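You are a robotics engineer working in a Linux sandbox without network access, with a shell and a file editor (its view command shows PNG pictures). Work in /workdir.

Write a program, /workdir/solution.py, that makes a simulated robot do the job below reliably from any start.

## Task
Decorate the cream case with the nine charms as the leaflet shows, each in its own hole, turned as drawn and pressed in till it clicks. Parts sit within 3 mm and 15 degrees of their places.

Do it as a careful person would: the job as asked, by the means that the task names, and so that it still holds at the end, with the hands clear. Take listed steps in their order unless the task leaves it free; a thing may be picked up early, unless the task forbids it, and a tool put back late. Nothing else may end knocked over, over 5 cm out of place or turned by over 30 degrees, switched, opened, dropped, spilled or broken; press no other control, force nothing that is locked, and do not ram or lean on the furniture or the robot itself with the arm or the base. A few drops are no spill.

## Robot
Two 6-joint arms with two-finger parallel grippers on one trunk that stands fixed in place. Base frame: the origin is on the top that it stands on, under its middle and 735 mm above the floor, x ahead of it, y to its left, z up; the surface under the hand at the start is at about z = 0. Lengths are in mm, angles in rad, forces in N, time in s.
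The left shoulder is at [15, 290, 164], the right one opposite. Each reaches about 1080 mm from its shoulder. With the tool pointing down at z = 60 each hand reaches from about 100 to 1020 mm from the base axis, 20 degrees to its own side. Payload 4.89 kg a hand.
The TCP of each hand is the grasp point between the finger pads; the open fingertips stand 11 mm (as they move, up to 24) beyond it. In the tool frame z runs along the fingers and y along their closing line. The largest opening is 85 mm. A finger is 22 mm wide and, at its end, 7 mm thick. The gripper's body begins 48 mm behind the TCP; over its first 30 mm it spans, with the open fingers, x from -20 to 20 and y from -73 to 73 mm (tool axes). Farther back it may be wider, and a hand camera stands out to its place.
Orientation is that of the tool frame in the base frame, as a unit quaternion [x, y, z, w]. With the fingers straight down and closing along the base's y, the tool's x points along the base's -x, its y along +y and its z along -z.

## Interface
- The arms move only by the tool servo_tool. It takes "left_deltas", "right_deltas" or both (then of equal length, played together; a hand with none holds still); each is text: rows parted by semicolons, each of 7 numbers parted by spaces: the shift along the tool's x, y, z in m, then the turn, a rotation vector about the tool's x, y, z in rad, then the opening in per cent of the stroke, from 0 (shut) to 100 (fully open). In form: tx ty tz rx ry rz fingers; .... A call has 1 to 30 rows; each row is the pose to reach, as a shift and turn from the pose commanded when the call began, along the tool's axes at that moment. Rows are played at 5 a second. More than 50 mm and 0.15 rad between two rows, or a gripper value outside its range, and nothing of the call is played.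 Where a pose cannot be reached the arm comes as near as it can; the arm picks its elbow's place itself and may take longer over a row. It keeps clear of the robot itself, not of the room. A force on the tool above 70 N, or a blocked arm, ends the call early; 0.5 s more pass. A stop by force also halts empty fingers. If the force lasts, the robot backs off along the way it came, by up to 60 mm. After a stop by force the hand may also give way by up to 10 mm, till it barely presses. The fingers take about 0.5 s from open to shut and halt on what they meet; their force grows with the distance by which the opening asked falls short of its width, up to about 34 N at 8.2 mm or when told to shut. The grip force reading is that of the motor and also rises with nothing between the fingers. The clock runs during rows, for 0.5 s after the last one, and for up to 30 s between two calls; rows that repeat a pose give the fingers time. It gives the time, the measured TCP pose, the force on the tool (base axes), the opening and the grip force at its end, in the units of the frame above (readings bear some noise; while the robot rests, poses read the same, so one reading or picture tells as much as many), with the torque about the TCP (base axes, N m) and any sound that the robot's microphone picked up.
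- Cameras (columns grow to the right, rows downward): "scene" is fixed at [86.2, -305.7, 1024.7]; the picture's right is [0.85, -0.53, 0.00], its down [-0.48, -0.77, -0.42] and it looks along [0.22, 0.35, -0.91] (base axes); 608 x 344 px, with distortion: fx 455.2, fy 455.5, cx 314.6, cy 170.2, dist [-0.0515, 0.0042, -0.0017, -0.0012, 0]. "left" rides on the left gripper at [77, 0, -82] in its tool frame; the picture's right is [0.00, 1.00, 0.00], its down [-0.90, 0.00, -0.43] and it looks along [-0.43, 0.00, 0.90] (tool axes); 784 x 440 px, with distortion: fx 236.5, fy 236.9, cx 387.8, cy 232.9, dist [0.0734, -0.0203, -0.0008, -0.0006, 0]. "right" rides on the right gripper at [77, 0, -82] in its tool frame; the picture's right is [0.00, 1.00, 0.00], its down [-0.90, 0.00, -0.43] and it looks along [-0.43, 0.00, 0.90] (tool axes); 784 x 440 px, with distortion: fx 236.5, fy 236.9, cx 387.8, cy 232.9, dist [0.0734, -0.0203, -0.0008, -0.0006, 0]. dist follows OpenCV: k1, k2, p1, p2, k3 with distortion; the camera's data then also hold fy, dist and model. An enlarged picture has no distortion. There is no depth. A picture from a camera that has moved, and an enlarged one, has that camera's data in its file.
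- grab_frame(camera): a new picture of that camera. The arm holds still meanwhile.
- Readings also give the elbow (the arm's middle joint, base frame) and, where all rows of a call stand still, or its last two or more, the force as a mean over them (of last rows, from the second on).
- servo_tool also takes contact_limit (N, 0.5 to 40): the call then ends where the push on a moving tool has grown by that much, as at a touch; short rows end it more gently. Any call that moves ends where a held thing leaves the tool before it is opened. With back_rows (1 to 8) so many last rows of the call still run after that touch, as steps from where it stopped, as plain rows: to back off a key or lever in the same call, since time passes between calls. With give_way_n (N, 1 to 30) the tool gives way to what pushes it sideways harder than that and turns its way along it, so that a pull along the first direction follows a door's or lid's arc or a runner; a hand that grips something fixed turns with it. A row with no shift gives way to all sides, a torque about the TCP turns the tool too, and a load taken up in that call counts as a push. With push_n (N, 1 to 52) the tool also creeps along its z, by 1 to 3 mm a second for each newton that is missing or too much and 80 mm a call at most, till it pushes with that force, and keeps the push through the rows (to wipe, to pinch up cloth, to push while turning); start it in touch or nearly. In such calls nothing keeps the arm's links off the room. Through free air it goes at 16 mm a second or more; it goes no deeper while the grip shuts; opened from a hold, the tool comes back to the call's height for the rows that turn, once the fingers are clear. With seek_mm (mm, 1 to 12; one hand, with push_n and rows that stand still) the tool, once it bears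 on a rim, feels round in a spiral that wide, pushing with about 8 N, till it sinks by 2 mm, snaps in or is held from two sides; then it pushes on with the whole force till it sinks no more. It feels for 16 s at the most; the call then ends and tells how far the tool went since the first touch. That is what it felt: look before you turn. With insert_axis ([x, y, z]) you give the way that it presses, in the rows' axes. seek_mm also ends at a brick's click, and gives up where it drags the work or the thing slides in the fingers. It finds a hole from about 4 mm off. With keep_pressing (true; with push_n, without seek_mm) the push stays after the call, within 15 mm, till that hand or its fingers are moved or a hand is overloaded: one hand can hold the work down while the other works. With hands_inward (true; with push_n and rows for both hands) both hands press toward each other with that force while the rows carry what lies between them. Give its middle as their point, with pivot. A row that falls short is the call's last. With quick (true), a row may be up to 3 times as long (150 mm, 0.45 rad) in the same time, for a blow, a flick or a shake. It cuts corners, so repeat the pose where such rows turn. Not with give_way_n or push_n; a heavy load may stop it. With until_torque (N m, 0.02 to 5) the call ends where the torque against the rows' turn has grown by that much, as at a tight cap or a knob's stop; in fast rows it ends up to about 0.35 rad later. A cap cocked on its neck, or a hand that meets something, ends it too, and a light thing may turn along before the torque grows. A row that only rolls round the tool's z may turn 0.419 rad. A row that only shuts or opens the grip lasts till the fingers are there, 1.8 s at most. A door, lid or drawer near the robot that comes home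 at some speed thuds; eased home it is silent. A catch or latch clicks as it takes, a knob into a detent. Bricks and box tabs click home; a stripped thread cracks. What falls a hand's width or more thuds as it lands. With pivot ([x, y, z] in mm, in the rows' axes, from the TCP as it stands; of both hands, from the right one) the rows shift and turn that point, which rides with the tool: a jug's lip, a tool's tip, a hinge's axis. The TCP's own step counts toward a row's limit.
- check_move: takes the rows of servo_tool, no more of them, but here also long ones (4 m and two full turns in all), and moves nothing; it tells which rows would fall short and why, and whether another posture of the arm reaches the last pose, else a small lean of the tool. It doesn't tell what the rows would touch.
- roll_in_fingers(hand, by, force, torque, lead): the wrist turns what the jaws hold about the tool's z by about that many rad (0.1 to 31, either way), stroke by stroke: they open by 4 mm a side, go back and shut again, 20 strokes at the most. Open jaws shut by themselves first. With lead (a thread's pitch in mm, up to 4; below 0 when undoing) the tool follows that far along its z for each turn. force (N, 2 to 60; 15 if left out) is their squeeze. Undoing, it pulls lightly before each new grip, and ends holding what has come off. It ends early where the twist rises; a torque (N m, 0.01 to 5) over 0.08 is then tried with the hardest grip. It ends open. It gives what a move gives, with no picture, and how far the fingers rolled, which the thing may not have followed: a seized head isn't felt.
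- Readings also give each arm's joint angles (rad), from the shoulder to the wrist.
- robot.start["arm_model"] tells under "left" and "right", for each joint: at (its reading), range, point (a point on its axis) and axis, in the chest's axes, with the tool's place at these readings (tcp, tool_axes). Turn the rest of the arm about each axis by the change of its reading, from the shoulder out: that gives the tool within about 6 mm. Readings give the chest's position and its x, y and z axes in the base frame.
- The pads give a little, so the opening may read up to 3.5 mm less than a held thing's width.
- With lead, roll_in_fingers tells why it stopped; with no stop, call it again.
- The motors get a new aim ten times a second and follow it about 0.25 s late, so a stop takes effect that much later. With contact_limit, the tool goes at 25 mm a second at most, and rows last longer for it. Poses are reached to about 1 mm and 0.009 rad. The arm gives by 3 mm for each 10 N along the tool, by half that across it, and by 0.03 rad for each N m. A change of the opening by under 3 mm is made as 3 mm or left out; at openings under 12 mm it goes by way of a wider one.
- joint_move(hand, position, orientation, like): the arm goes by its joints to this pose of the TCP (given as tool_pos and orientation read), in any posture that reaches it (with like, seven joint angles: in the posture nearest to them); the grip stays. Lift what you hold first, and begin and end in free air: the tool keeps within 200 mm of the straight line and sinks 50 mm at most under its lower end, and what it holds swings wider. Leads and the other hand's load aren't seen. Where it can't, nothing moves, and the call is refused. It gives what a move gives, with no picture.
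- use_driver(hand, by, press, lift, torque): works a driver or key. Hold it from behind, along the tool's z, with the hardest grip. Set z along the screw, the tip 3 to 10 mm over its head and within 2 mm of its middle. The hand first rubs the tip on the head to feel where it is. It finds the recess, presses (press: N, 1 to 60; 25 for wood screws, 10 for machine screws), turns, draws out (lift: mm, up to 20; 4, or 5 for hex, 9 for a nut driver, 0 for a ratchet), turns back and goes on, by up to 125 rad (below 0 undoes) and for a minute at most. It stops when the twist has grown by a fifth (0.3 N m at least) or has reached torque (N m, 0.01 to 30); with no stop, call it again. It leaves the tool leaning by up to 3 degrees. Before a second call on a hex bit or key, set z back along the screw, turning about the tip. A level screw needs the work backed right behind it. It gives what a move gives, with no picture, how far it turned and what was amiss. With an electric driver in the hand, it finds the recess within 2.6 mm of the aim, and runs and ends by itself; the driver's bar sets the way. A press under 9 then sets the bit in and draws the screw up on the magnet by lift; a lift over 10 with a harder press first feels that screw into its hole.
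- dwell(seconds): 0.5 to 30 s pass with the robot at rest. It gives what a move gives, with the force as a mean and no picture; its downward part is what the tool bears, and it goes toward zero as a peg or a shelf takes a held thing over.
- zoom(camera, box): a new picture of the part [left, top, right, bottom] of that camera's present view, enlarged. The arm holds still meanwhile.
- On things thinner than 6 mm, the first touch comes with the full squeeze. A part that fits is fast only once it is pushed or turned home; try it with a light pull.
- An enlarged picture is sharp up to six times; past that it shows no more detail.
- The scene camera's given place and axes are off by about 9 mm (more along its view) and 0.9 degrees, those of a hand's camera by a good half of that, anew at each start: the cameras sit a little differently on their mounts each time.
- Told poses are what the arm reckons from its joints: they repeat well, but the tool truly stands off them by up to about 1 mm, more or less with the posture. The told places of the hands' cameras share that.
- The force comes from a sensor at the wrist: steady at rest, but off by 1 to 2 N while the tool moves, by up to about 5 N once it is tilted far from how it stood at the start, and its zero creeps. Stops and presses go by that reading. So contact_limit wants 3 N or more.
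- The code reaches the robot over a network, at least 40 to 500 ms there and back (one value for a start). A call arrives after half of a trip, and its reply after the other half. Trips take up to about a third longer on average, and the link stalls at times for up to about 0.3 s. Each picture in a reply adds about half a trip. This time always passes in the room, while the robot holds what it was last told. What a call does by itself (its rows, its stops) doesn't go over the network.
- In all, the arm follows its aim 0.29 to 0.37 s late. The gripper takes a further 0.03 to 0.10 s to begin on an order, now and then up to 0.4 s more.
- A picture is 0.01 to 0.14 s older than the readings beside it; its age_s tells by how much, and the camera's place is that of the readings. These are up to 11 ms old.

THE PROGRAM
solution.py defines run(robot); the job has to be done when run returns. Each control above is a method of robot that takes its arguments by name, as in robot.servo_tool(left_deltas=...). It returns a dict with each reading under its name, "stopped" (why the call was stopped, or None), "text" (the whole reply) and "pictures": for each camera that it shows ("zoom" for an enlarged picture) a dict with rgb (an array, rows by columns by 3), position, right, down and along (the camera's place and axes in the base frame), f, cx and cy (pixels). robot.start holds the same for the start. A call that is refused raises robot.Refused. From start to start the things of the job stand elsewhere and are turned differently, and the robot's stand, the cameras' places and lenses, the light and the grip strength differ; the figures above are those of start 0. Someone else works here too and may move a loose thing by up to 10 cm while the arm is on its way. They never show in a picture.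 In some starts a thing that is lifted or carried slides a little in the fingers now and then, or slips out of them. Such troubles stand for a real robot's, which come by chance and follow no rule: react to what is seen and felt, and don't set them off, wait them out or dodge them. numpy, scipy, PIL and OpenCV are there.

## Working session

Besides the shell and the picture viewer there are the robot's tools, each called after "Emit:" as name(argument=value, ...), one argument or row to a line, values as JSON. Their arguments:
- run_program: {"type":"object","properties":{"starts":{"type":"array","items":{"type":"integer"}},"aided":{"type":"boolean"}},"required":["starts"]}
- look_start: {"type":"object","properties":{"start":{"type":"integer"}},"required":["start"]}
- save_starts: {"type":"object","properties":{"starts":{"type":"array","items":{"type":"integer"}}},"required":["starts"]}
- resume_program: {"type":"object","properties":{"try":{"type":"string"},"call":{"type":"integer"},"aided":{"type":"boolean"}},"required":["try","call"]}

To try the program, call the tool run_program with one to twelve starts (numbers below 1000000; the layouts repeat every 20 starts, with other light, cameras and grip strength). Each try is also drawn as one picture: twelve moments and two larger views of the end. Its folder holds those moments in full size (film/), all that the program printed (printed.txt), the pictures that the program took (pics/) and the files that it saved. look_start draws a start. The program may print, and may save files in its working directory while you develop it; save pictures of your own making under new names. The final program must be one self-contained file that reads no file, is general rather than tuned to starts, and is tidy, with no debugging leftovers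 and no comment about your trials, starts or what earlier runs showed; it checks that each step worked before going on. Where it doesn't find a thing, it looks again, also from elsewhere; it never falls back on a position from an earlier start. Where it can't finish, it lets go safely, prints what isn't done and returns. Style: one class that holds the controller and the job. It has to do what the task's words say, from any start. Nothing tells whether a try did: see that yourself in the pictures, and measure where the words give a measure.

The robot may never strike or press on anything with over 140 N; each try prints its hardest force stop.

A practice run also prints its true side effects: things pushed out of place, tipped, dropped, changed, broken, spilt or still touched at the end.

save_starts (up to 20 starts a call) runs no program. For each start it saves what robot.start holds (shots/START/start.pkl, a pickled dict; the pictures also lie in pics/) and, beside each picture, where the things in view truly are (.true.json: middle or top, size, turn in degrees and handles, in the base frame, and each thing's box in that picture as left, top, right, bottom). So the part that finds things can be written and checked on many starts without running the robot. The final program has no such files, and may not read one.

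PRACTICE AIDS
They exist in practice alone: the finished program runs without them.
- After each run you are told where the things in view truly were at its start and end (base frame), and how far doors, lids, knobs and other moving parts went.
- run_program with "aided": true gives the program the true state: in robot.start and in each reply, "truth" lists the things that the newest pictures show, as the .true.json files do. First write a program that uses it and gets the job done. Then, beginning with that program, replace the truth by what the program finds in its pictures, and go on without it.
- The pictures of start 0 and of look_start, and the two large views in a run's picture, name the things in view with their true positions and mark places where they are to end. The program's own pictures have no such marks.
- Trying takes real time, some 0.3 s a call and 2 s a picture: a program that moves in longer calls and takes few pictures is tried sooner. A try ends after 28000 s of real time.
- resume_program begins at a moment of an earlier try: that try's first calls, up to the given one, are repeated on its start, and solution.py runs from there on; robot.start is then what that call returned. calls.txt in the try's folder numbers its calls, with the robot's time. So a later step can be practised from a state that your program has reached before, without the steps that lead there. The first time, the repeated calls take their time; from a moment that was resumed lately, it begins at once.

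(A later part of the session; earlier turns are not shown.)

```bash
cd /workdir && ls && cat mk.sh && wc -l src/*.py && cat src/p0_head.py
```

```text
cal.pkl
cal_003_start1_left.pkl
cal_003_start1_right.pkl
cal_003_start3_left.pkl
cal_003_start3_right.pkl
dev_collect.py
dev_post.py
dv.py
fits.pkl
geo.py
lib_head.py
mk.sh
mkset.py
pics
runs
set.pkl
shots
show.py
solution.py
src
start0
t1.py
t10.py
t11.py
t12.py
t13.py
t14.py
t15.py
t16.py
t17.py
t18.py
t19.py
t2.py
t20.py
t21.py
t22.py
t3.py
t4.py
t5.py
t6.py
t7.py
t8.py
t9.py
v
#!/bin/bash
# usage: mk.sh tail.py  -> builds solution.py from src + tail
cd /workdir; cat src/p*.py $1 > solution.py
  199 src/p0_head.py
  348 src/p1_shape.py
  292 src/p2_control.py
  182 src/p3_scene.py
   27 src/p4_find.py
  116 src/p5_plan.py
 1164 total
"""Decorate the cream case with nine charms as the leaflet shows.

The hand cameras are calibrated on the holes of the case. Each charm's full pose is fitted to
close pictures, a grasp is planned against a model of the bench, and a charm that does not lie
face up is turned over on a wooden stand before it is pressed into its hole.

Lengths are in mm. Poses are 4 x 4 matrices. A charm's frame has its origin where the peg meets
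the head, z towards the face and y towards the top of its drawing.
"""
from types import SimpleNamespace

import cv2
import numpy as np
from numpy.lib.stride_tricks import sliding_window_view
from scipy import sparse
from scipy.optimize import least_squares, linear_sum_assignment
from scipy.spatial import ConvexHull, cKDTree
from scipy.spatial.transform import Rotation

# The kit, in the board's frame: origin under the middle of the case, x towards its window.
CASE_TOP, STAND_TOP = 32.0, 18.0
BLOCKS = np.array([  # middle x, middle y, half length, half width, top
    [0, 0, 135, 260, 6], [5, 157.5, 100, 52.5, STAND_TOP], [5, -157.5, 100, 52.5, STAND_TOP],
    [0, 0, 95, 65, 14], [0, 0, 74.5, 43, CASE_TOP]], float)
CASE_HOLES = np.array([[x, y, CASE_TOP] for x, y in [
    (33, 22), (33, -22), (14, 0), (-5, 22), (-5, -22), (-24, 0), (-43, 22), (-43, -22), (-60, 0)]])
STAND_SPOTS = np.array([[x, y * side, STAND_TOP] for side in (1, -1) for x, y in [
    (5, 165), (45, 150), (-35, 150), (78, 168), (-68, 168)]])
WALL_AHEAD, WALL_RIGHT = 440.0, 590.0
CASE_HOLE_RADIUS = 2.95
HEAD, PEG, PEG_RADIUS, PEG_TIP_RADIUS, PEG_CHAMFER = 8.0, 4.0, 2.8, 1.7, 1.1
MIDDLE = np.array([0, 0, HEAD / 2])
FLIP = np.array([[-1, 0, 0, 0], [0, 1, 0, 0], [0, 0, -1, HEAD], [0, 0, 0, 1]])
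CLOSE_SCALE, CLOSE_HALF = 8, 176
COLOURS = {'heart': (150, 32, 34), 'star': (200, 162, 27), 'flower': (180, 90, 124), 'clover': (44, 128, 60),
           'raindrop': (34, 69, 158), 'diamond': (112, 60, 155), 'arrow': (40, 40, 40), 'sun': (210, 108, 38),
           'hexagon': (34, 138, 136)}
SYMMETRY = {'heart': 1, 'star': 5, 'flower': 6, 'clover': 4, 'raindrop': 1, 'diamond': 2, 'arrow': 1,
            'sun': 12, 'hexagon': 6}
PEG_OFFSET = {'heart': -1.7, 'raindrop': 0.3}  # along y, from the head's centre of area

# The leaflet: half width, height, depth, lean; its lower drawings (left, up, width, height, shade).
LEAFLET_HALF, LEAFLET_TOP, LEAFLET_DEPTH, LEAFLET_LEAN = 210.0, 265.0, 200.0, np.radians(30)
LEAFLET_DRAWINGS = [(135, 64, 59, 92, 0.25), (0, 76.5, 74, 115, 0.7), (-134.5, 70, 59, 103, 1.0)]

# The robot's own post, as boxes in the base frame: middle and half size.
POST = np.array([[[0, 0, 22], [44, 44, 22]], [[0, 0, 75], [34, 34, 30]], [[15, 0, 132], [56, 26, 30]],
                 [[-20, 0, 300], [42, 22, 150]]], float)

# The hand, in the tool frame.
PAD_HALF, PAD_THICK, PAD_LENGTH, TIP = 11.0, 7.2, 37.0, 23.8
STROKE = 85.0
MOUNT = np.array([[0, -0.9029, -0.4298, 77], [1, 0, 0, 0], [0, -0.4298, 0.9029, -82], [0, 0, 0, 1]])
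SIDES = {'left': 1, 'right': -1}
TRAVEL_HEIGHT, TRAVEL_OPENING = 52.0, 26.0
PICK_GAP, RELEASE_GAP, APPROACH = 2.4, 1.9, 20.0
CALIBRATION_VIEWS = [  # yaw, pitch, and the tool's place from the case: ahead, aside, above
    (0, 0.45, 60, 0, 110), (0, 0, 30, 90, 50), (0, -0.5, -30, 0, 50), (0, 0, 30, -90, 50), (0.9, 0.1, 30, 50, 60),
    (-0.8, 0.5, 100, -40, 60), (-1.6, 0, 60, 60, 50), (-1.6, -0.4, 0, -60, 50), (-2.4, 0, 20, 0, 60)]
UP = np.array([0.0, 0.0, 1.0])


class Trouble(Exception):
    """A step did not work."""


def unit(v):
    return v / np.maximum(np.linalg.norm(v, axis=-1, keepdims=True), 1e-9)


def frame(R=np.eye(3), p=(0, 0, 0)):
    R, p = np.asarray(R, float), np.asarray(p, float)
    T = np.zeros(np.broadcast_shapes(R.shape[:-2], p.shape[:-1]) + (4, 4))
    T[..., :3, :3], T[..., :3, 3], T[..., 3, 3] = R, p, 1
    return T


def turn(vector):
    """Rotation matrices from rotation vectors of any batch shape."""
    vector = np.array(vector, float)
    return Rotation.from_rotvec(vector.reshape(-1, 3)).as_matrix().reshape(vector.shape + (3,))


def spin(angle):
    return turn(np.multiply.outer(angle, UP))


def rotation_vector(R):
    return Rotation.from_matrix(R.reshape(-1, 3, 3)).as_rotvec().reshape(R.shape[:-1])


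def angle_between(A, B):
    trace = np.einsum('...ij,...ij->...', A[..., :3, :3], B[..., :3, :3])
    return np.arccos(np.clip((trace - 1) / 2, -1, 1))


def inverse(T):
    R = np.swapaxes(T[..., :3, :3], -1, -2)
    return frame(R, -np.einsum('...ij,...j->...i', R, T[..., :3, 3]))


def carry(T, points):
    """A point or rows of points as seen from outside the frame or frames T."""
    points = np.asarray(points, float)
    if points.ndim == 1:
        return T[..., :3, :3] @ points + T[..., :3, 3]
    return points @ np.swapaxes(T[..., :3, :3], -1, -2) + T[..., None, :3, 3]


def shifted(T, offset):
    return frame(T[..., :3, :3], T[..., :3, 3] + offset)


def pointing_down(yaw=0.0, pitch=0.0):
    """Tool axes with the fingers down; a positive pitch turns the camera's view downward."""
    return spin(yaw) @ np.diag([-1.0, 1.0, -1.0]) @ turn(np.multiply.outer(pitch, [0, 1.0, 0]))


def grid(*axes):
    return np.stack(np.meshgrid(*axes, indexing='ij'), -1).reshape(-1, len(axes)).astype(float)


def box_distance(points, middle, half):
    d = np.abs(points - middle) - half
    return np.linalg.norm(np.maximum(d, 0), axis=-1) + np.minimum(d.max(-1), 0)


def box_hides(eye, points, middle, half):
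    """Whether a box lies on the line from the eye to each point."""
    way = points - eye
    way = np.where(np.abs(way) < 1e-9, 1e-9, way)
    a, b = (middle - half - eye) / way, (middle + half - eye) / way
    enter, leave = np.minimum(a, b).max(-1), np.maximum(a, b).min(-1)
    return (enter < leave) & (enter < 1) & (leave > 0)


def pad_points(opening, step):
    """Points on the edges of both finger pads near their tips."""
    across = np.linspace(-PAD_HALF, PAD_HALF, int(np.ceil(2 * PAD_HALF / step)) + 1)
    back = TIP - np.arange(step, 24, step)
    one = np.vstack([grid(across, [0, PAD_THICK], [TIP]),
                     grid([-PAD_HALF, PAD_HALF], [PAD_THICK / 2], [TIP]),
                     grid([-PAD_HALF, PAD_HALF], [0, PAD_THICK], back)]) + [0, opening / 2, 0]
    return np.vstack([one, one * [1, -1, 1]])


def body_points(opening):
    """Points on the gripper behind its pads, with the camera."""
    y = opening / 2
    one = np.vstack([
        grid([-7.5, 0, 7.5], [y + 13.5], [17.5, 8]), grid([-14, 14], [y, y + 15], [-12]),
        grid([-14, 14], [y + 29], [-18]), grid([-20, 20], [y, 55], [-42]),
        grid([-20, 20], [0, 72], [-66]), grid([-28, 28], [30], [-98, -150]),
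        grid([-57], [19], [-80, -120]), grid([-40, 40], [0], [-98, -150]),
        grid([0], [44], [-90, -150]), [[66, 18, -82], [88, 18, -74], [104, 18, -104]]])
    return np.vstack([one, one * [1, -1, 1]])


def project(view, points):
    x, y, z = np.moveaxis((points - view.pose[:3, 3]) @ view.pose[:3, :3], -1, 0)
    z = np.maximum(z, 1e-3)
    x, y = np.clip(x / z, -2.05, 2.05), np.clip(y / z, -1.3, 1.3)
    if view.dist is not None:
        k1, k2, p1, p2, k3 = view.dist
        r2 = x * x + y * y
        k = 1 + r2 * (k1 + r2 * (k2 + r2 * k3))
        x, y = (x * k + 2 * p1 * x * y + p2 * (r2 + 2 * x * x),
                y * k + 2 * p2 * x * y + p1 * (r2 + 2 * y * y))
    return np.stack([view.fx * x + view.cx, view.fy * y + view.cy], -1)


def sample(image, pixels):
    """Bilinear samples at an array (rows, columns, 2) of pixel places."""
    return cv2.remap(image, pixels.astype(np.float32), None, cv2.INTER_LINEAR,
                     borderMode=cv2.BORDER_REPLICATE)


def in_picture(view, pixels, margin=1):
    size = np.array(view.rgb.shape[1::-1])
    return ((pixels >= margin) & (pixels <= size - 1 - margin)).all(-1)


def rectify(view, plane, half_x, half_y, step):
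    """The picture laid onto a plane: image, points and where the picture covers them."""
    xs, ys = np.arange(-half_x, half_x + step / 2, step), np.arange(-half_y, half_y + step / 2, step)
    points = carry(plane, grid(xs, ys, [0])).reshape(len(xs), len(ys), 3)
    pixels = project(view, points)
    return sample(view.rgb, pixels), points, in_picture(view, pixels)


def opponent(rgb):
    """Logarithmic brightness and two colour differences."""
    r, g, b = np.moveaxis(np.log(rgb + 12), -1, 0)
    return np.stack([(r + g + b) / 3, r - g, (r + g) / 2 - b], -1).astype(np.float32)


def slopes(image, blur):
    image = cv2.GaussianBlur(image, (0, 0), blur)
    return cv2.Sobel(image, cv2.CV_32F, 1, 0) / 8, cv2.Sobel(image, cv2.CV_32F, 0, 1) / 8
```

```bash
cd /workdir && cat src/p1_shape.py
```

```text
def sphere(count):
    """Directions spread evenly, from straight up to straight down."""
    z = 1 - (2 * np.arange(count) + 1) / count
    around = np.arange(count) * np.pi * (3 - 5 ** 0.5)
    return np.c_[np.sqrt(1 - z * z) * np.cos(around), np.sqrt(1 - z * z) * np.sin(around), z]


def facing(direction):
    """Axes with z along each direction."""
    side = np.cross(UP, direction) + [1e-9, 0, 0]
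    return turn(unit(side) * np.arccos(np.clip(direction[..., 2:], -1, 1)))


def charm_outline(kind):
    """The corners of a head's outline, anticlockwise, with the peg at the origin."""
    def polar(radii):
        angles = np.arange(len(radii)) * 2 * np.pi / len(radii)
        return np.c_[-np.sin(angles), np.cos(angles)] * np.array(radii)[:, None]

    t = np.arange(72) * np.pi / 36
    x, y = {
        'heart': lambda: 0.559 * np.c_[-16 * np.sin(t) ** 3,
                                      13 * np.cos(t) - 5 * np.cos(2 * t) - 2 * np.cos(3 * t) - np.cos(4 * t)],
        'star': lambda: polar([9.63, 5.21] * 5),
        'flower': lambda: polar(6.42 + 2.63 * np.abs(np.cos(3 * t))),
        'clover': lambda: polar(4.96 + 4.27 * np.abs(np.sin(2 * t)) ** 0.6),
        'raindrop': lambda: 9.39 * np.c_[-np.sin(t) * np.sin(t / 2), np.cos(t)],
        'diamond': lambda: polar([10.15, 7.42] * 2),
        'arrow': lambda: 4.44 * np.array([[0, 2], [-2, 0], [-1, 0], [-1, -2], [1, -2], [1, 0], [2, 0]]),
        'sun': lambda: polar([9.0, 7.52] * 12),
        'hexagon': lambda: polar([8.81] * 6)}[kind]().T
    cross = x * np.roll(y, -1) - y * np.roll(x, -1)
    return np.c_[x, y - ((y + np.roll(y, -1)) * cross).sum() / (3 * cross.sum()) - PEG_OFFSET.get(kind, 0)]


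def outline_distance(shape, points):
    """Signed distance of points in a charm's frame from its outline, seen along the peg."""
    cells = np.clip(points[..., :2] * 10 + 160.5, 0, 320).astype(int)
    beyond = np.maximum(np.abs(points[..., :2]).max(-1) - 16, 0)
    return shape.field[cells[..., 0], cells[..., 1]] + beyond


def visible_edges(shape, eyes, count=110):
    """For each direction of sight: points on the head's visible edges, the tangents there,
    the length that each stands for and whether it lies on the silhouette."""
    corners = shape.outline
    sides = np.roll(corners, -1, 0) - corners
    reached = np.r_[0, np.cumsum(np.linalg.norm(sides, axis=1))]
    along = (np.arange(54) + 0.5) * reached[-1] / 54
    side = np.searchsorted(reached, along) - 1
    sides = np.c_[unit(sides), np.zeros(len(sides))]
    rim = np.c_[corners[side], np.zeros(54)] + sides[side] * (along - reached[side])[:, None]
    posts = grid([1.2, 3.1, 4.9, 6.8], np.arange(len(corners)))
    corner = posts[:, 1].astype(int)
    points = np.vstack([rim, rim + HEAD * UP, np.c_[corners[corner], posts[:, 0]]])
    tangents = np.vstack([sides[side], sides[side], np.tile(UP, (len(posts), 1))])
    walls = eyes @ np.cross(sides, UP).T > 0
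    grazed = walls != np.roll(walls, 1, 1)
    sharp = (np.sum(sides * np.roll(sides, 1, 0), 1) < 0.8) & walls
    shown = np.hstack([(eyes[:, 2:] < 0) | walls[:, side], (eyes[:, 2:] > 0) | walls[:, side],
                       (grazed | sharp)[:, corner]])
    normals = np.cross(tangents, eyes[:, None])
    length = np.linalg.norm(normals, axis=-1) * np.r_[np.full(108, reached[-1] / 54), np.full(len(posts), 2.0)]
    keep = np.argsort(-(shown * length), axis=1)[:, :count]
    points, tangents = points[keep], tangents[keep]
    normals, length = unit(np.take_along_axis(normals, keep[..., None], 1)), np.take_along_axis(shown * length, keep, 1)

    def pierces(starts, nearest):
        rise = np.where(np.abs(eyes[:, 2:]) < 1e-3, 1e-3, eyes[:, 2:])
        ends = np.sort(np.stack([-starts[..., 2] / rise, (HEAD - starts[..., 2]) / rise]), 0)
        first, last = np.maximum(ends[0], nearest), np.minimum(ends[1], 20)
        depth = np.min([outline_distance(shape, starts + (first + share * (last - first))[..., None] * eyes[:, None])
                        for share in np.linspace(0, 1, 12)], 0)
        return (last > first) & (depth < -0.12)

    length = length * ~pierces(points, 0.5)
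    ahead, behind = pierces(points + 0.7 * normals, -20), pierces(points - 0.7 * normals, -20)
    return points, np.where((ahead & ~behind)[..., None], -tangents, tangents), length, ~(ahead & behind)


def charm_shape(kind):
    shape = SimpleNamespace(kind=kind, outline=charm_outline(kind), symmetry=SYMMETRY[kind])
    inside = np.zeros((1281, 1281), np.uint8)
    cv2.fillPoly(inside, [np.round(shape.outline[:, ::-1] * 40 + 640).astype(np.int32)], 1)
    shape.field = (cv2.distanceTransform(1 - inside, cv2.DIST_L2, 5)
                   - cv2.distanceTransform(inside, cv2.DIST_L2, 5))[::4, ::4] / 40
    hull = np.float32(shape.outline[ConvexHull(shape.outline).vertices])
    shape.hull = cv2.approxPolyDP(hull, 0.06, True)[:, 0].astype(float)
    eyes = sphere(1000)
    shape.eyes, shape.edges = cKDTree(eyes), visible_edges(shape, eyes)
    ring = carry(frame(spin(np.arange(12) * np.pi / 6)), [1, 0, 0])
    shape.peg = np.vstack([ring * PEG_TIP_RADIUS - PEG * UP, ring * PEG_RADIUS - (PEG - PEG_CHAMFER) * UP])
    rim = along_outline(shape.hull, 2.5)
    shape.points = np.vstack([rim, rim + MIDDLE, rim + HEAD * UP, shape.peg])
    shape.grasps = np.concatenate([*rim_grasps(shape), peg_grasps()]).view(np.recarray)
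    shape.grasps.way = np.cumsum(np.r_[0, angle_between(shape.grasps.tool[1:], shape.grasps.tool[:-1]) > 0.01])
    return shape


def along_outline(corners, step):
    """The corners of a polygon and points between them, at height 0."""
    points = np.vstack([np.linspace(a, b, int(np.linalg.norm(b - a) / step) + 1, endpoint=False)
                        for a, b in zip(corners, np.roll(corners, -1, 0))])
    return np.c_[points, np.zeros(len(points))]


def grasp_table(tools, widths, merits):
    """Grasps: the tool's pose in the charm's frame, the opening, how good it is, and a number
    shared by those that differ only by a shift."""
    table = np.recarray(len(tools), [('tool', float, (4, 4)), ('width', float), ('merit', float), ('way', int)])
    table.tool, table.width, table.merit, table.way = tools, widths, merits, 0
    return table


def rim_grasps(shape):
    """Grasps across the head, for each closing direction, with the fingers at any slant to the peg."""
    rim = along_outline(shape.outline, 0.3)
    sides = np.roll(shape.hull, -1, 0) - shape.hull
    flats = np.arctan2(sides[:, 1], sides[:, 0])[np.linalg.norm(sides, axis=1) > 4]
    yaws = []
    for yaw in (*flats, *np.radians(np.arange(0, 180, 10))):
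        if all(abs(np.sin(yaw - other)) > 0.08 for other in yaws):
            yaws.append(yaw)
    slant, aside, depth = grid(np.radians(np.arange(-180, 180, 10)), [0, 3, -3, 5.5, -5.5, 7.5, -7.5, 9, -9],
                               [-0.5, 0.5, 1.5, 2.5, 4, 5.5, 7.5]).T
    for yaw in (*yaws, *np.add(yaws, np.pi)):
        axes = pointing_down(yaw)
        across, along, _ = (rim @ axes).T
        width = np.ptp(along)
        touches = across[along > along.max() - 0.15], across[along < along.min() + 0.15]
        low, high = max(touch.min() for touch in touches), min(touch.max() for touch in touches)
        middle = (low + high) / 2
        lines = [touch[touch * sign >= min((touch * sign).max(), middle * sign + 1.5)] * sign
                 for touch in touches for sign in (1, -1)]
        lines = np.array([line.min() for line in lines]) * [1, -1, 1, -1] - middle
        nearby = [np.ptp(rim @ pointing_down(yaw + change)[:, 1]) for change in (0.12, -0.12)]
        insecure = 10 * max(low - high, 0) / width + 0.7 * (min(nearby) < width - 0.03)
        R = pointing_down(np.full(len(slant), yaw), slant)
        contact = np.c_[aside, np.zeros(len(R)), TIP - depth]
        on_pad = (grid(lines, [0], np.linspace(-3.75, 3.75, 16)) @ axes.T) @ R + contact[:, None]
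        covered = (np.abs(on_pad[..., 0]) < PAD_HALF - 1) & (on_pad[..., 2] < TIP)
        covered = covered.reshape(len(R), 4, 16).sum(2).min(1) / 2
        slanted = on_pad[..., 2].reshape(len(R), 4, 16).mean(2).max(1)
        centre = axes @ [middle, (along.max() + along.min()) / 2, 0] + MIDDLE
        merit = 0.8 * np.minimum(covered, 5.5) + 0.4 * np.minimum(TIP - slanted, 1.5) - insecure - 0.06 * np.abs(aside)
        yield grasp_table(frame(R, centre - (R @ contact[..., None])[..., 0]), width, merit)[covered >= 2.5]


def peg_grasps():
    """Grasps on the face and the peg's tip, good only for moving a charm that lies on its side."""
    side, yaw, aside, depth = grid([1, -1], np.radians(np.arange(0, 360, 15)), [0, 4, -4, 7, -7], [2.5, 4]).T
    R = spin(yaw) @ turn(side[:, None] * [np.pi / 2, 0, 0])
    contact = np.c_[aside, np.zeros(len(R)), TIP - depth]
    return grasp_table(frame(R, (HEAD - PEG) / 2 * UP - (R @ contact[..., None])[..., 0]), HEAD + PEG,
                       2.5 + 0.2 * depth - 0.06 * np.abs(aside))


def likeness(kind, colours):
    """How much each pixel has the colour of a charm: about 1 on it and 0 on a grey ground."""
    if kind == 'arrow':
        return np.clip(4.9 - colours[..., 0] - 0.6 * np.linalg.norm(colours[..., 1:], axis=-1), -0.3, 1.3)
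    hue = opponent(np.array(COLOURS[kind], float))[1:]
    hue /= hue @ hue
    along = colours[..., 1] * hue[0] + colours[..., 2] * hue[1]
    return np.clip(along - np.abs(colours[..., 2] * hue[0] - colours[..., 1] * hue[1]), -0.2, 1.2)


def blob_strength(kind, colours, seen):
    """How much each 2 mm cell of the bench looks like the middle of this charm."""
    if kind == 'arrow':
        look = np.clip(5.2 - colours[..., 0] - 1.2 * np.linalg.norm(colours[..., 1:], axis=-1), -1, 2)
    else:
        own = complex(*opponent(np.array(COLOURS[kind], float))[1:])
        ratio = (colours[..., 1] + 1j * colours[..., 2]) / own
        least = 0.45 if kind == 'sun' else 0.2
        look = (np.exp(-(np.angle(ratio) / 0.3) ** 2) * np.clip((np.abs(ratio) - least) / 0.45, 0, 1)
                * np.clip(3.2 - 1.5 * np.abs(ratio), 0, 1))
    look, weight = [cv2.GaussianBlur(np.float32(image), (0, 0), 1.6) for image in (look * seen, seen)]
    look /= weight + 0.01
    ring = [np.roll(np.where(weight > 0.3, look, 1), (round(8 * np.cos(a)), round(8 * np.sin(a))), (0, 1))
            for a in np.arange(8) * np.pi / 4]
    return np.maximum(look - np.sort(ring, 0)[5], 0)


def close_up(view, kind, point):
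    """A view resampled as if the camera had looked straight at a point."""
    eye = view.pose[:3, 3]
    near = SimpleNamespace(pose=frame(facing(unit(point - eye)), eye), view=view,
                           focal=CLOSE_SCALE * np.linalg.norm(point - eye))
    half = CLOSE_HALF / CLOSE_SCALE
    near.rgb, _, near.covered = rectify(view, frame(near.pose[:3, :3], point), half, half, 1 / CLOSE_SCALE)
    near.colours = opponent(near.rgb)
    near.likeness, near.mirrors = likeness(kind, near.colours).astype(np.float32), kind == 'arrow'
    near.coarse = edge_maps(near, 0.27)
    return near


def close_pixels(near, points):
    local = (points - near.pose[:3, 3]) @ near.pose[:3, :3]
    return near.focal * local[..., :2] / local[..., 2:] + CLOSE_HALF


def close_values(near, image, points):
    i, j = np.moveaxis(np.clip(close_pixels(near, points) + 0.5, 0, 2 * CLOSE_HALF).astype(int), -1, 0)
    return image[i, j]


def edge_maps(near, blur):
    """Edge strength by kind (inner edge, silhouette), direction of the normal and pixel."""
    gj, gi = slopes(np.dstack([near.colours * np.float32([1, 0.8, 0.6]), near.likeness]), blur * CLOSE_SCALE)
    ii, ij, jj = [(a * b)[..., :3].sum(-1) for a, b in ((gi, gi), (gi, gj), (gj, gj))]
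    usable = cv2.erode(near.covered.astype(np.uint8), np.ones((7, 7)), borderValue=0)
    faint = 0.03 / (blur * CLOSE_SCALE)
    maps = np.zeros((2, 24) + ii.shape, np.float32)
    for k in range(12):
        c, s = float(np.cos(k * np.pi / 12)), float(np.sin(k * np.pi / 12))
        across = np.maximum(ii * c * c + 2 * ij * c * s + jj * s * s, 0)
        along = np.sqrt(np.maximum(ii + jj - across, 0))
        edge = np.maximum(np.sqrt(across) - along, 0) * usable
        rise = (gi[..., 3] * c + gj[..., 3] * s) * usable
        maps[0, k] = maps[0, k + 12] = 0.6 * edge / (edge + faint)
        for index, fall in ((k, -rise), (k + 12, rise)):
            fall = np.clip(fall, -edge, 2 * edge)
            signed = np.maximum(1.5 * edge + 0.5 * fall if near.mirrors else 0.3 * edge + fall, 0)
            maps[1, index] = signed / (signed + 2.5 * faint)
    return maps


def align(shape, poses, nears, maps, reach, hidden=None, prior=None):
    """One Gauss-Newton step that draws the edges of each pose onto those of the pictures.
    Gives the new poses, the edge length that the old ones explain, and its share of the silhouette."""
    offsets = np.linspace(-2, 2, 13) * reach
    falloff = np.exp(-0.5 * (offsets / reach) ** 2).astype(np.float32)
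    R, middles = poses[:, :3, :3], carry(poses, MIDDLE)
    normal, gradient = np.zeros((len(poses), 6, 6)), np.zeros((len(poses), 6))
    score, matched, total = np.zeros((3, len(poses)))
    for near, strength in zip(nears, maps):
        eye = near.pose[:3, 3]
        entry = shape.eyes.query(unit(np.einsum('nji,nj->ni', R, eye - middles)))[1]
        points, tangents, length, outer = [column[entry] for column in shape.edges]
        points = points @ np.swapaxes(R, 1, 2) + poses[:, None, :3, 3]
        normals = unit(np.cross(tangents @ np.swapaxes(R, 1, 2), eye - points))
        if hidden is not None:
            length = length * ~hidden(near.view, points + 0.5 * normals)
        pixels = close_pixels(near, points)
        across = close_pixels(near, points + normals) - pixels
        direction = np.round(np.arctan2(across[..., 1], across[..., 0]) * 12 / np.pi).astype(int) % 24
        i, j = [np.clip(pixels[..., k, None] + across[..., k, None] * offsets + 0.5, 0, 2 * CLOSE_HALF).astype(int)
                for k in (0, 1)]
        size = strength.shape[-1]
        response = strength.ravel()[((outer * 24 + direction)[..., None] * size + i) * size + j] * falloff
        peak = response.max(-1)
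        share = np.maximum(response - 0.7 * peak[..., None], 0) + 1e-9
        shift = share @ offsets / share.sum(-1)
        J = np.concatenate([normals, np.cross(points - middles[:, None], normals)], -1)
        weighted = np.swapaxes(J * (length * peak ** 2)[..., None], 1, 2)
        normal += weighted @ J
        gradient += (weighted @ shift[..., None])[..., 0]
        score += (length * (peak - np.where(outer, 0.3, 0.13))).sum(1)
        matched += (length * outer * np.minimum(peak / 0.5, 1)).sum(1)
        total += (length * outer).sum(1)
    if prior is not None:
        expected, stiffness = prior
        error = np.hstack([carry(expected, MIDDLE) - middles, rotation_vector(expected[:3, :3] @ np.swapaxes(R, 1, 2))])
        normal, gradient = normal + stiffness, gradient + error @ stiffness
    step = 1.3 * np.linalg.solve(normal + np.diag([0.2, 0.2, 0.2, 3, 3, 3]), gradient[..., None])[..., 0]
    R = turn(step[:, 3:]) @ R
    return frame(R, middles + step[:, :3] - R @ MIDDLE), score, matched / (total + 1e-6)


def best_distinct(shape, poses, scores, count, apart):
    """The best poses that differ from one another by more than the head's symmetry."""
    order = np.argsort(-scores)
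    ring = spin(np.arange(shape.symmetry) * 2 * np.pi / shape.symmetry)
    twins = np.concatenate([ring, ring @ FLIP[:3, :3]])
    middles, kept = carry(poses, MIDDLE), []
    while len(order) and len(kept) < count:
        kept.append(order[0])
        angles = angle_between(poses[order, None], poses[order[0], :3, :3] @ twins).min(1)
        order = order[9 * angles + np.linalg.norm(middles[order] - middles[order[0]], axis=1) > apart]
    return poses[kept]


def coarse_poses(shape, nears, point):
    """The likeliest of all ways in which a head can lie within 9 mm of a point."""
    count = max(4, int(np.ceil(24 / shape.symmetry)))
    spins = spin(np.arange(count) * 2 * np.pi / shape.symmetry / count)
    R = (facing(np.vstack([UP, sphere(220)[:110]]))[:, None] @ spins).reshape(-1, 3, 3)
    tables = []
    for near in nears:
        cells = near.coarse[..., 4:-5, 4:-5].reshape(2, 24, 43, CLOSE_SCALE, 43, CLOSE_SCALE).max((3, 5))
        cells = cells - np.float32([0.2, 0.38])[:, None, None, None]
        windows = sliding_window_view(cells, (19, 19), (2, 3)).reshape(-1, 19 * 19)
        local = np.swapaxes(R, 1, 2) @ near.pose[:3, :3]
        entry = shape.eyes.query(-local[..., 2])[1]
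        points, tangents, length, outer = [column[entry] for column in shape.edges]
        i, j, _ = np.moveaxis(np.clip(np.round((points - MIDDLE) @ local) + 12, 0, 24).astype(int), -1, 0)
        ti, tj, _ = np.moveaxis(tangents @ local, -1, 0)
        index = ((outer * 24 + np.round(np.arctan2(ti, -tj) * 12 / np.pi).astype(int) % 24) * 25 + i) * 25 + j
        rows = np.arange(len(R) + 1) * length.shape[1]
        tables.append(sparse.csr_matrix((np.float32(length).ravel(), index.ravel(), rows),
                                        (len(R), len(windows))) @ windows)
    best = np.argsort(-sum(table.max(1) for table in tables))[:500]
    places = grid(*[np.arange(-9, 10)] * 3)
    places = places[np.linalg.norm(places, axis=1) < 9.4]
    total = sum(table[best][:, (np.round(places @ near.pose[:3, :2]).astype(int) + 9) @ [19, 1]]
                for table, near in zip(tables, nears))
    poses = frame(R[best], point + places[total.argmax(1)] - R[best] @ MIDDLE)
    return poses[np.argsort(-total.max(1))[:190]]


def fit_charm(shape, poses, nears, hidden=None, prior=None):
    """Refine many guesses down to the pose that explains the pictures best: pose, score, share."""
    maps = [near.coarse for near in nears]
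    for reaches, count in (((1.1, 0.9, 0.8, 0.7, 0.6), 40), ((0.6, 0.5, 0.4, 0.4, 0.3), 8)):
        for reach in reaches:
            poses, scores, _ = align(shape, poses, nears, maps, reach, hidden, prior)
        poses = best_distinct(shape, poses, scores, count, 0.6)
    maps = [edge_maps(near, 0.14) for near in nears]
    for reach in (0.35, 0.3, 0.25, 0.25, 0.2, 0.2, 0.2, 0.2):
        poses, scores, shares = align(shape, poses, nears, maps, reach, hidden, prior)
    best = scores.argmax()
    return poses[best], scores[best], shares[best]


def peg_evidence(shape, pose, nears, hidden):
    """How well the pictures show the peg's outline wherever this pose would have it in sight."""
    evidence = 0.0
    for near in nears:
        eye = unit(carry(inverse(pose), near.pose[:3, 3]))
        side = unit(np.cross(eye, UP) + [1e-9, 0, 0])
        angles = np.r_[np.zeros(4), np.full(4, np.pi), (np.arange(16) + 0.5) * np.pi / 8][:, None]
        normals = np.cos(angles) * side + np.sin(angles) * np.cross(side, eye)
        radial = unit(normals * [1, 1, 0])
        depth = np.r_[np.tile(np.linspace(0.8, PEG - PEG_CHAMFER, 4), 2), np.zeros(8), np.full(8, PEG - PEG_CHAMFER)]
        points, tips = PEG_RADIUS * radial - depth[:, None] * UP, PEG_TIP_RADIUS * radial - PEG * UP
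        points = np.where(np.sum((tips - points) * normals, 1, keepdims=True) > 0, tips, points)
        rays = points[:, None] + np.arange(1, 18)[:, None] * eye
        shown = ~((outline_distance(shape, rays) < 0.4) & (rays[..., 2] > -0.05) & (rays[..., 2] < HEAD)).any(1)
        points, normals = carry(pose, points), normals @ pose[:3, :3].T
        i, j = (normals @ near.pose[:3, :2]).T
        maps = near.coarse[0, np.round(np.arctan2(j, i) * 12 / np.pi).astype(int) % 24]
        response = [close_values(near, strength, point + np.arange(-3, 4)[:, None] * 0.13 * normal).max()
                    for strength, point, normal in zip(maps, points, normals)]
        evidence += (np.array(response) - 0.22) @ (shown & ~hidden(near.view, points))
    return evidence
```

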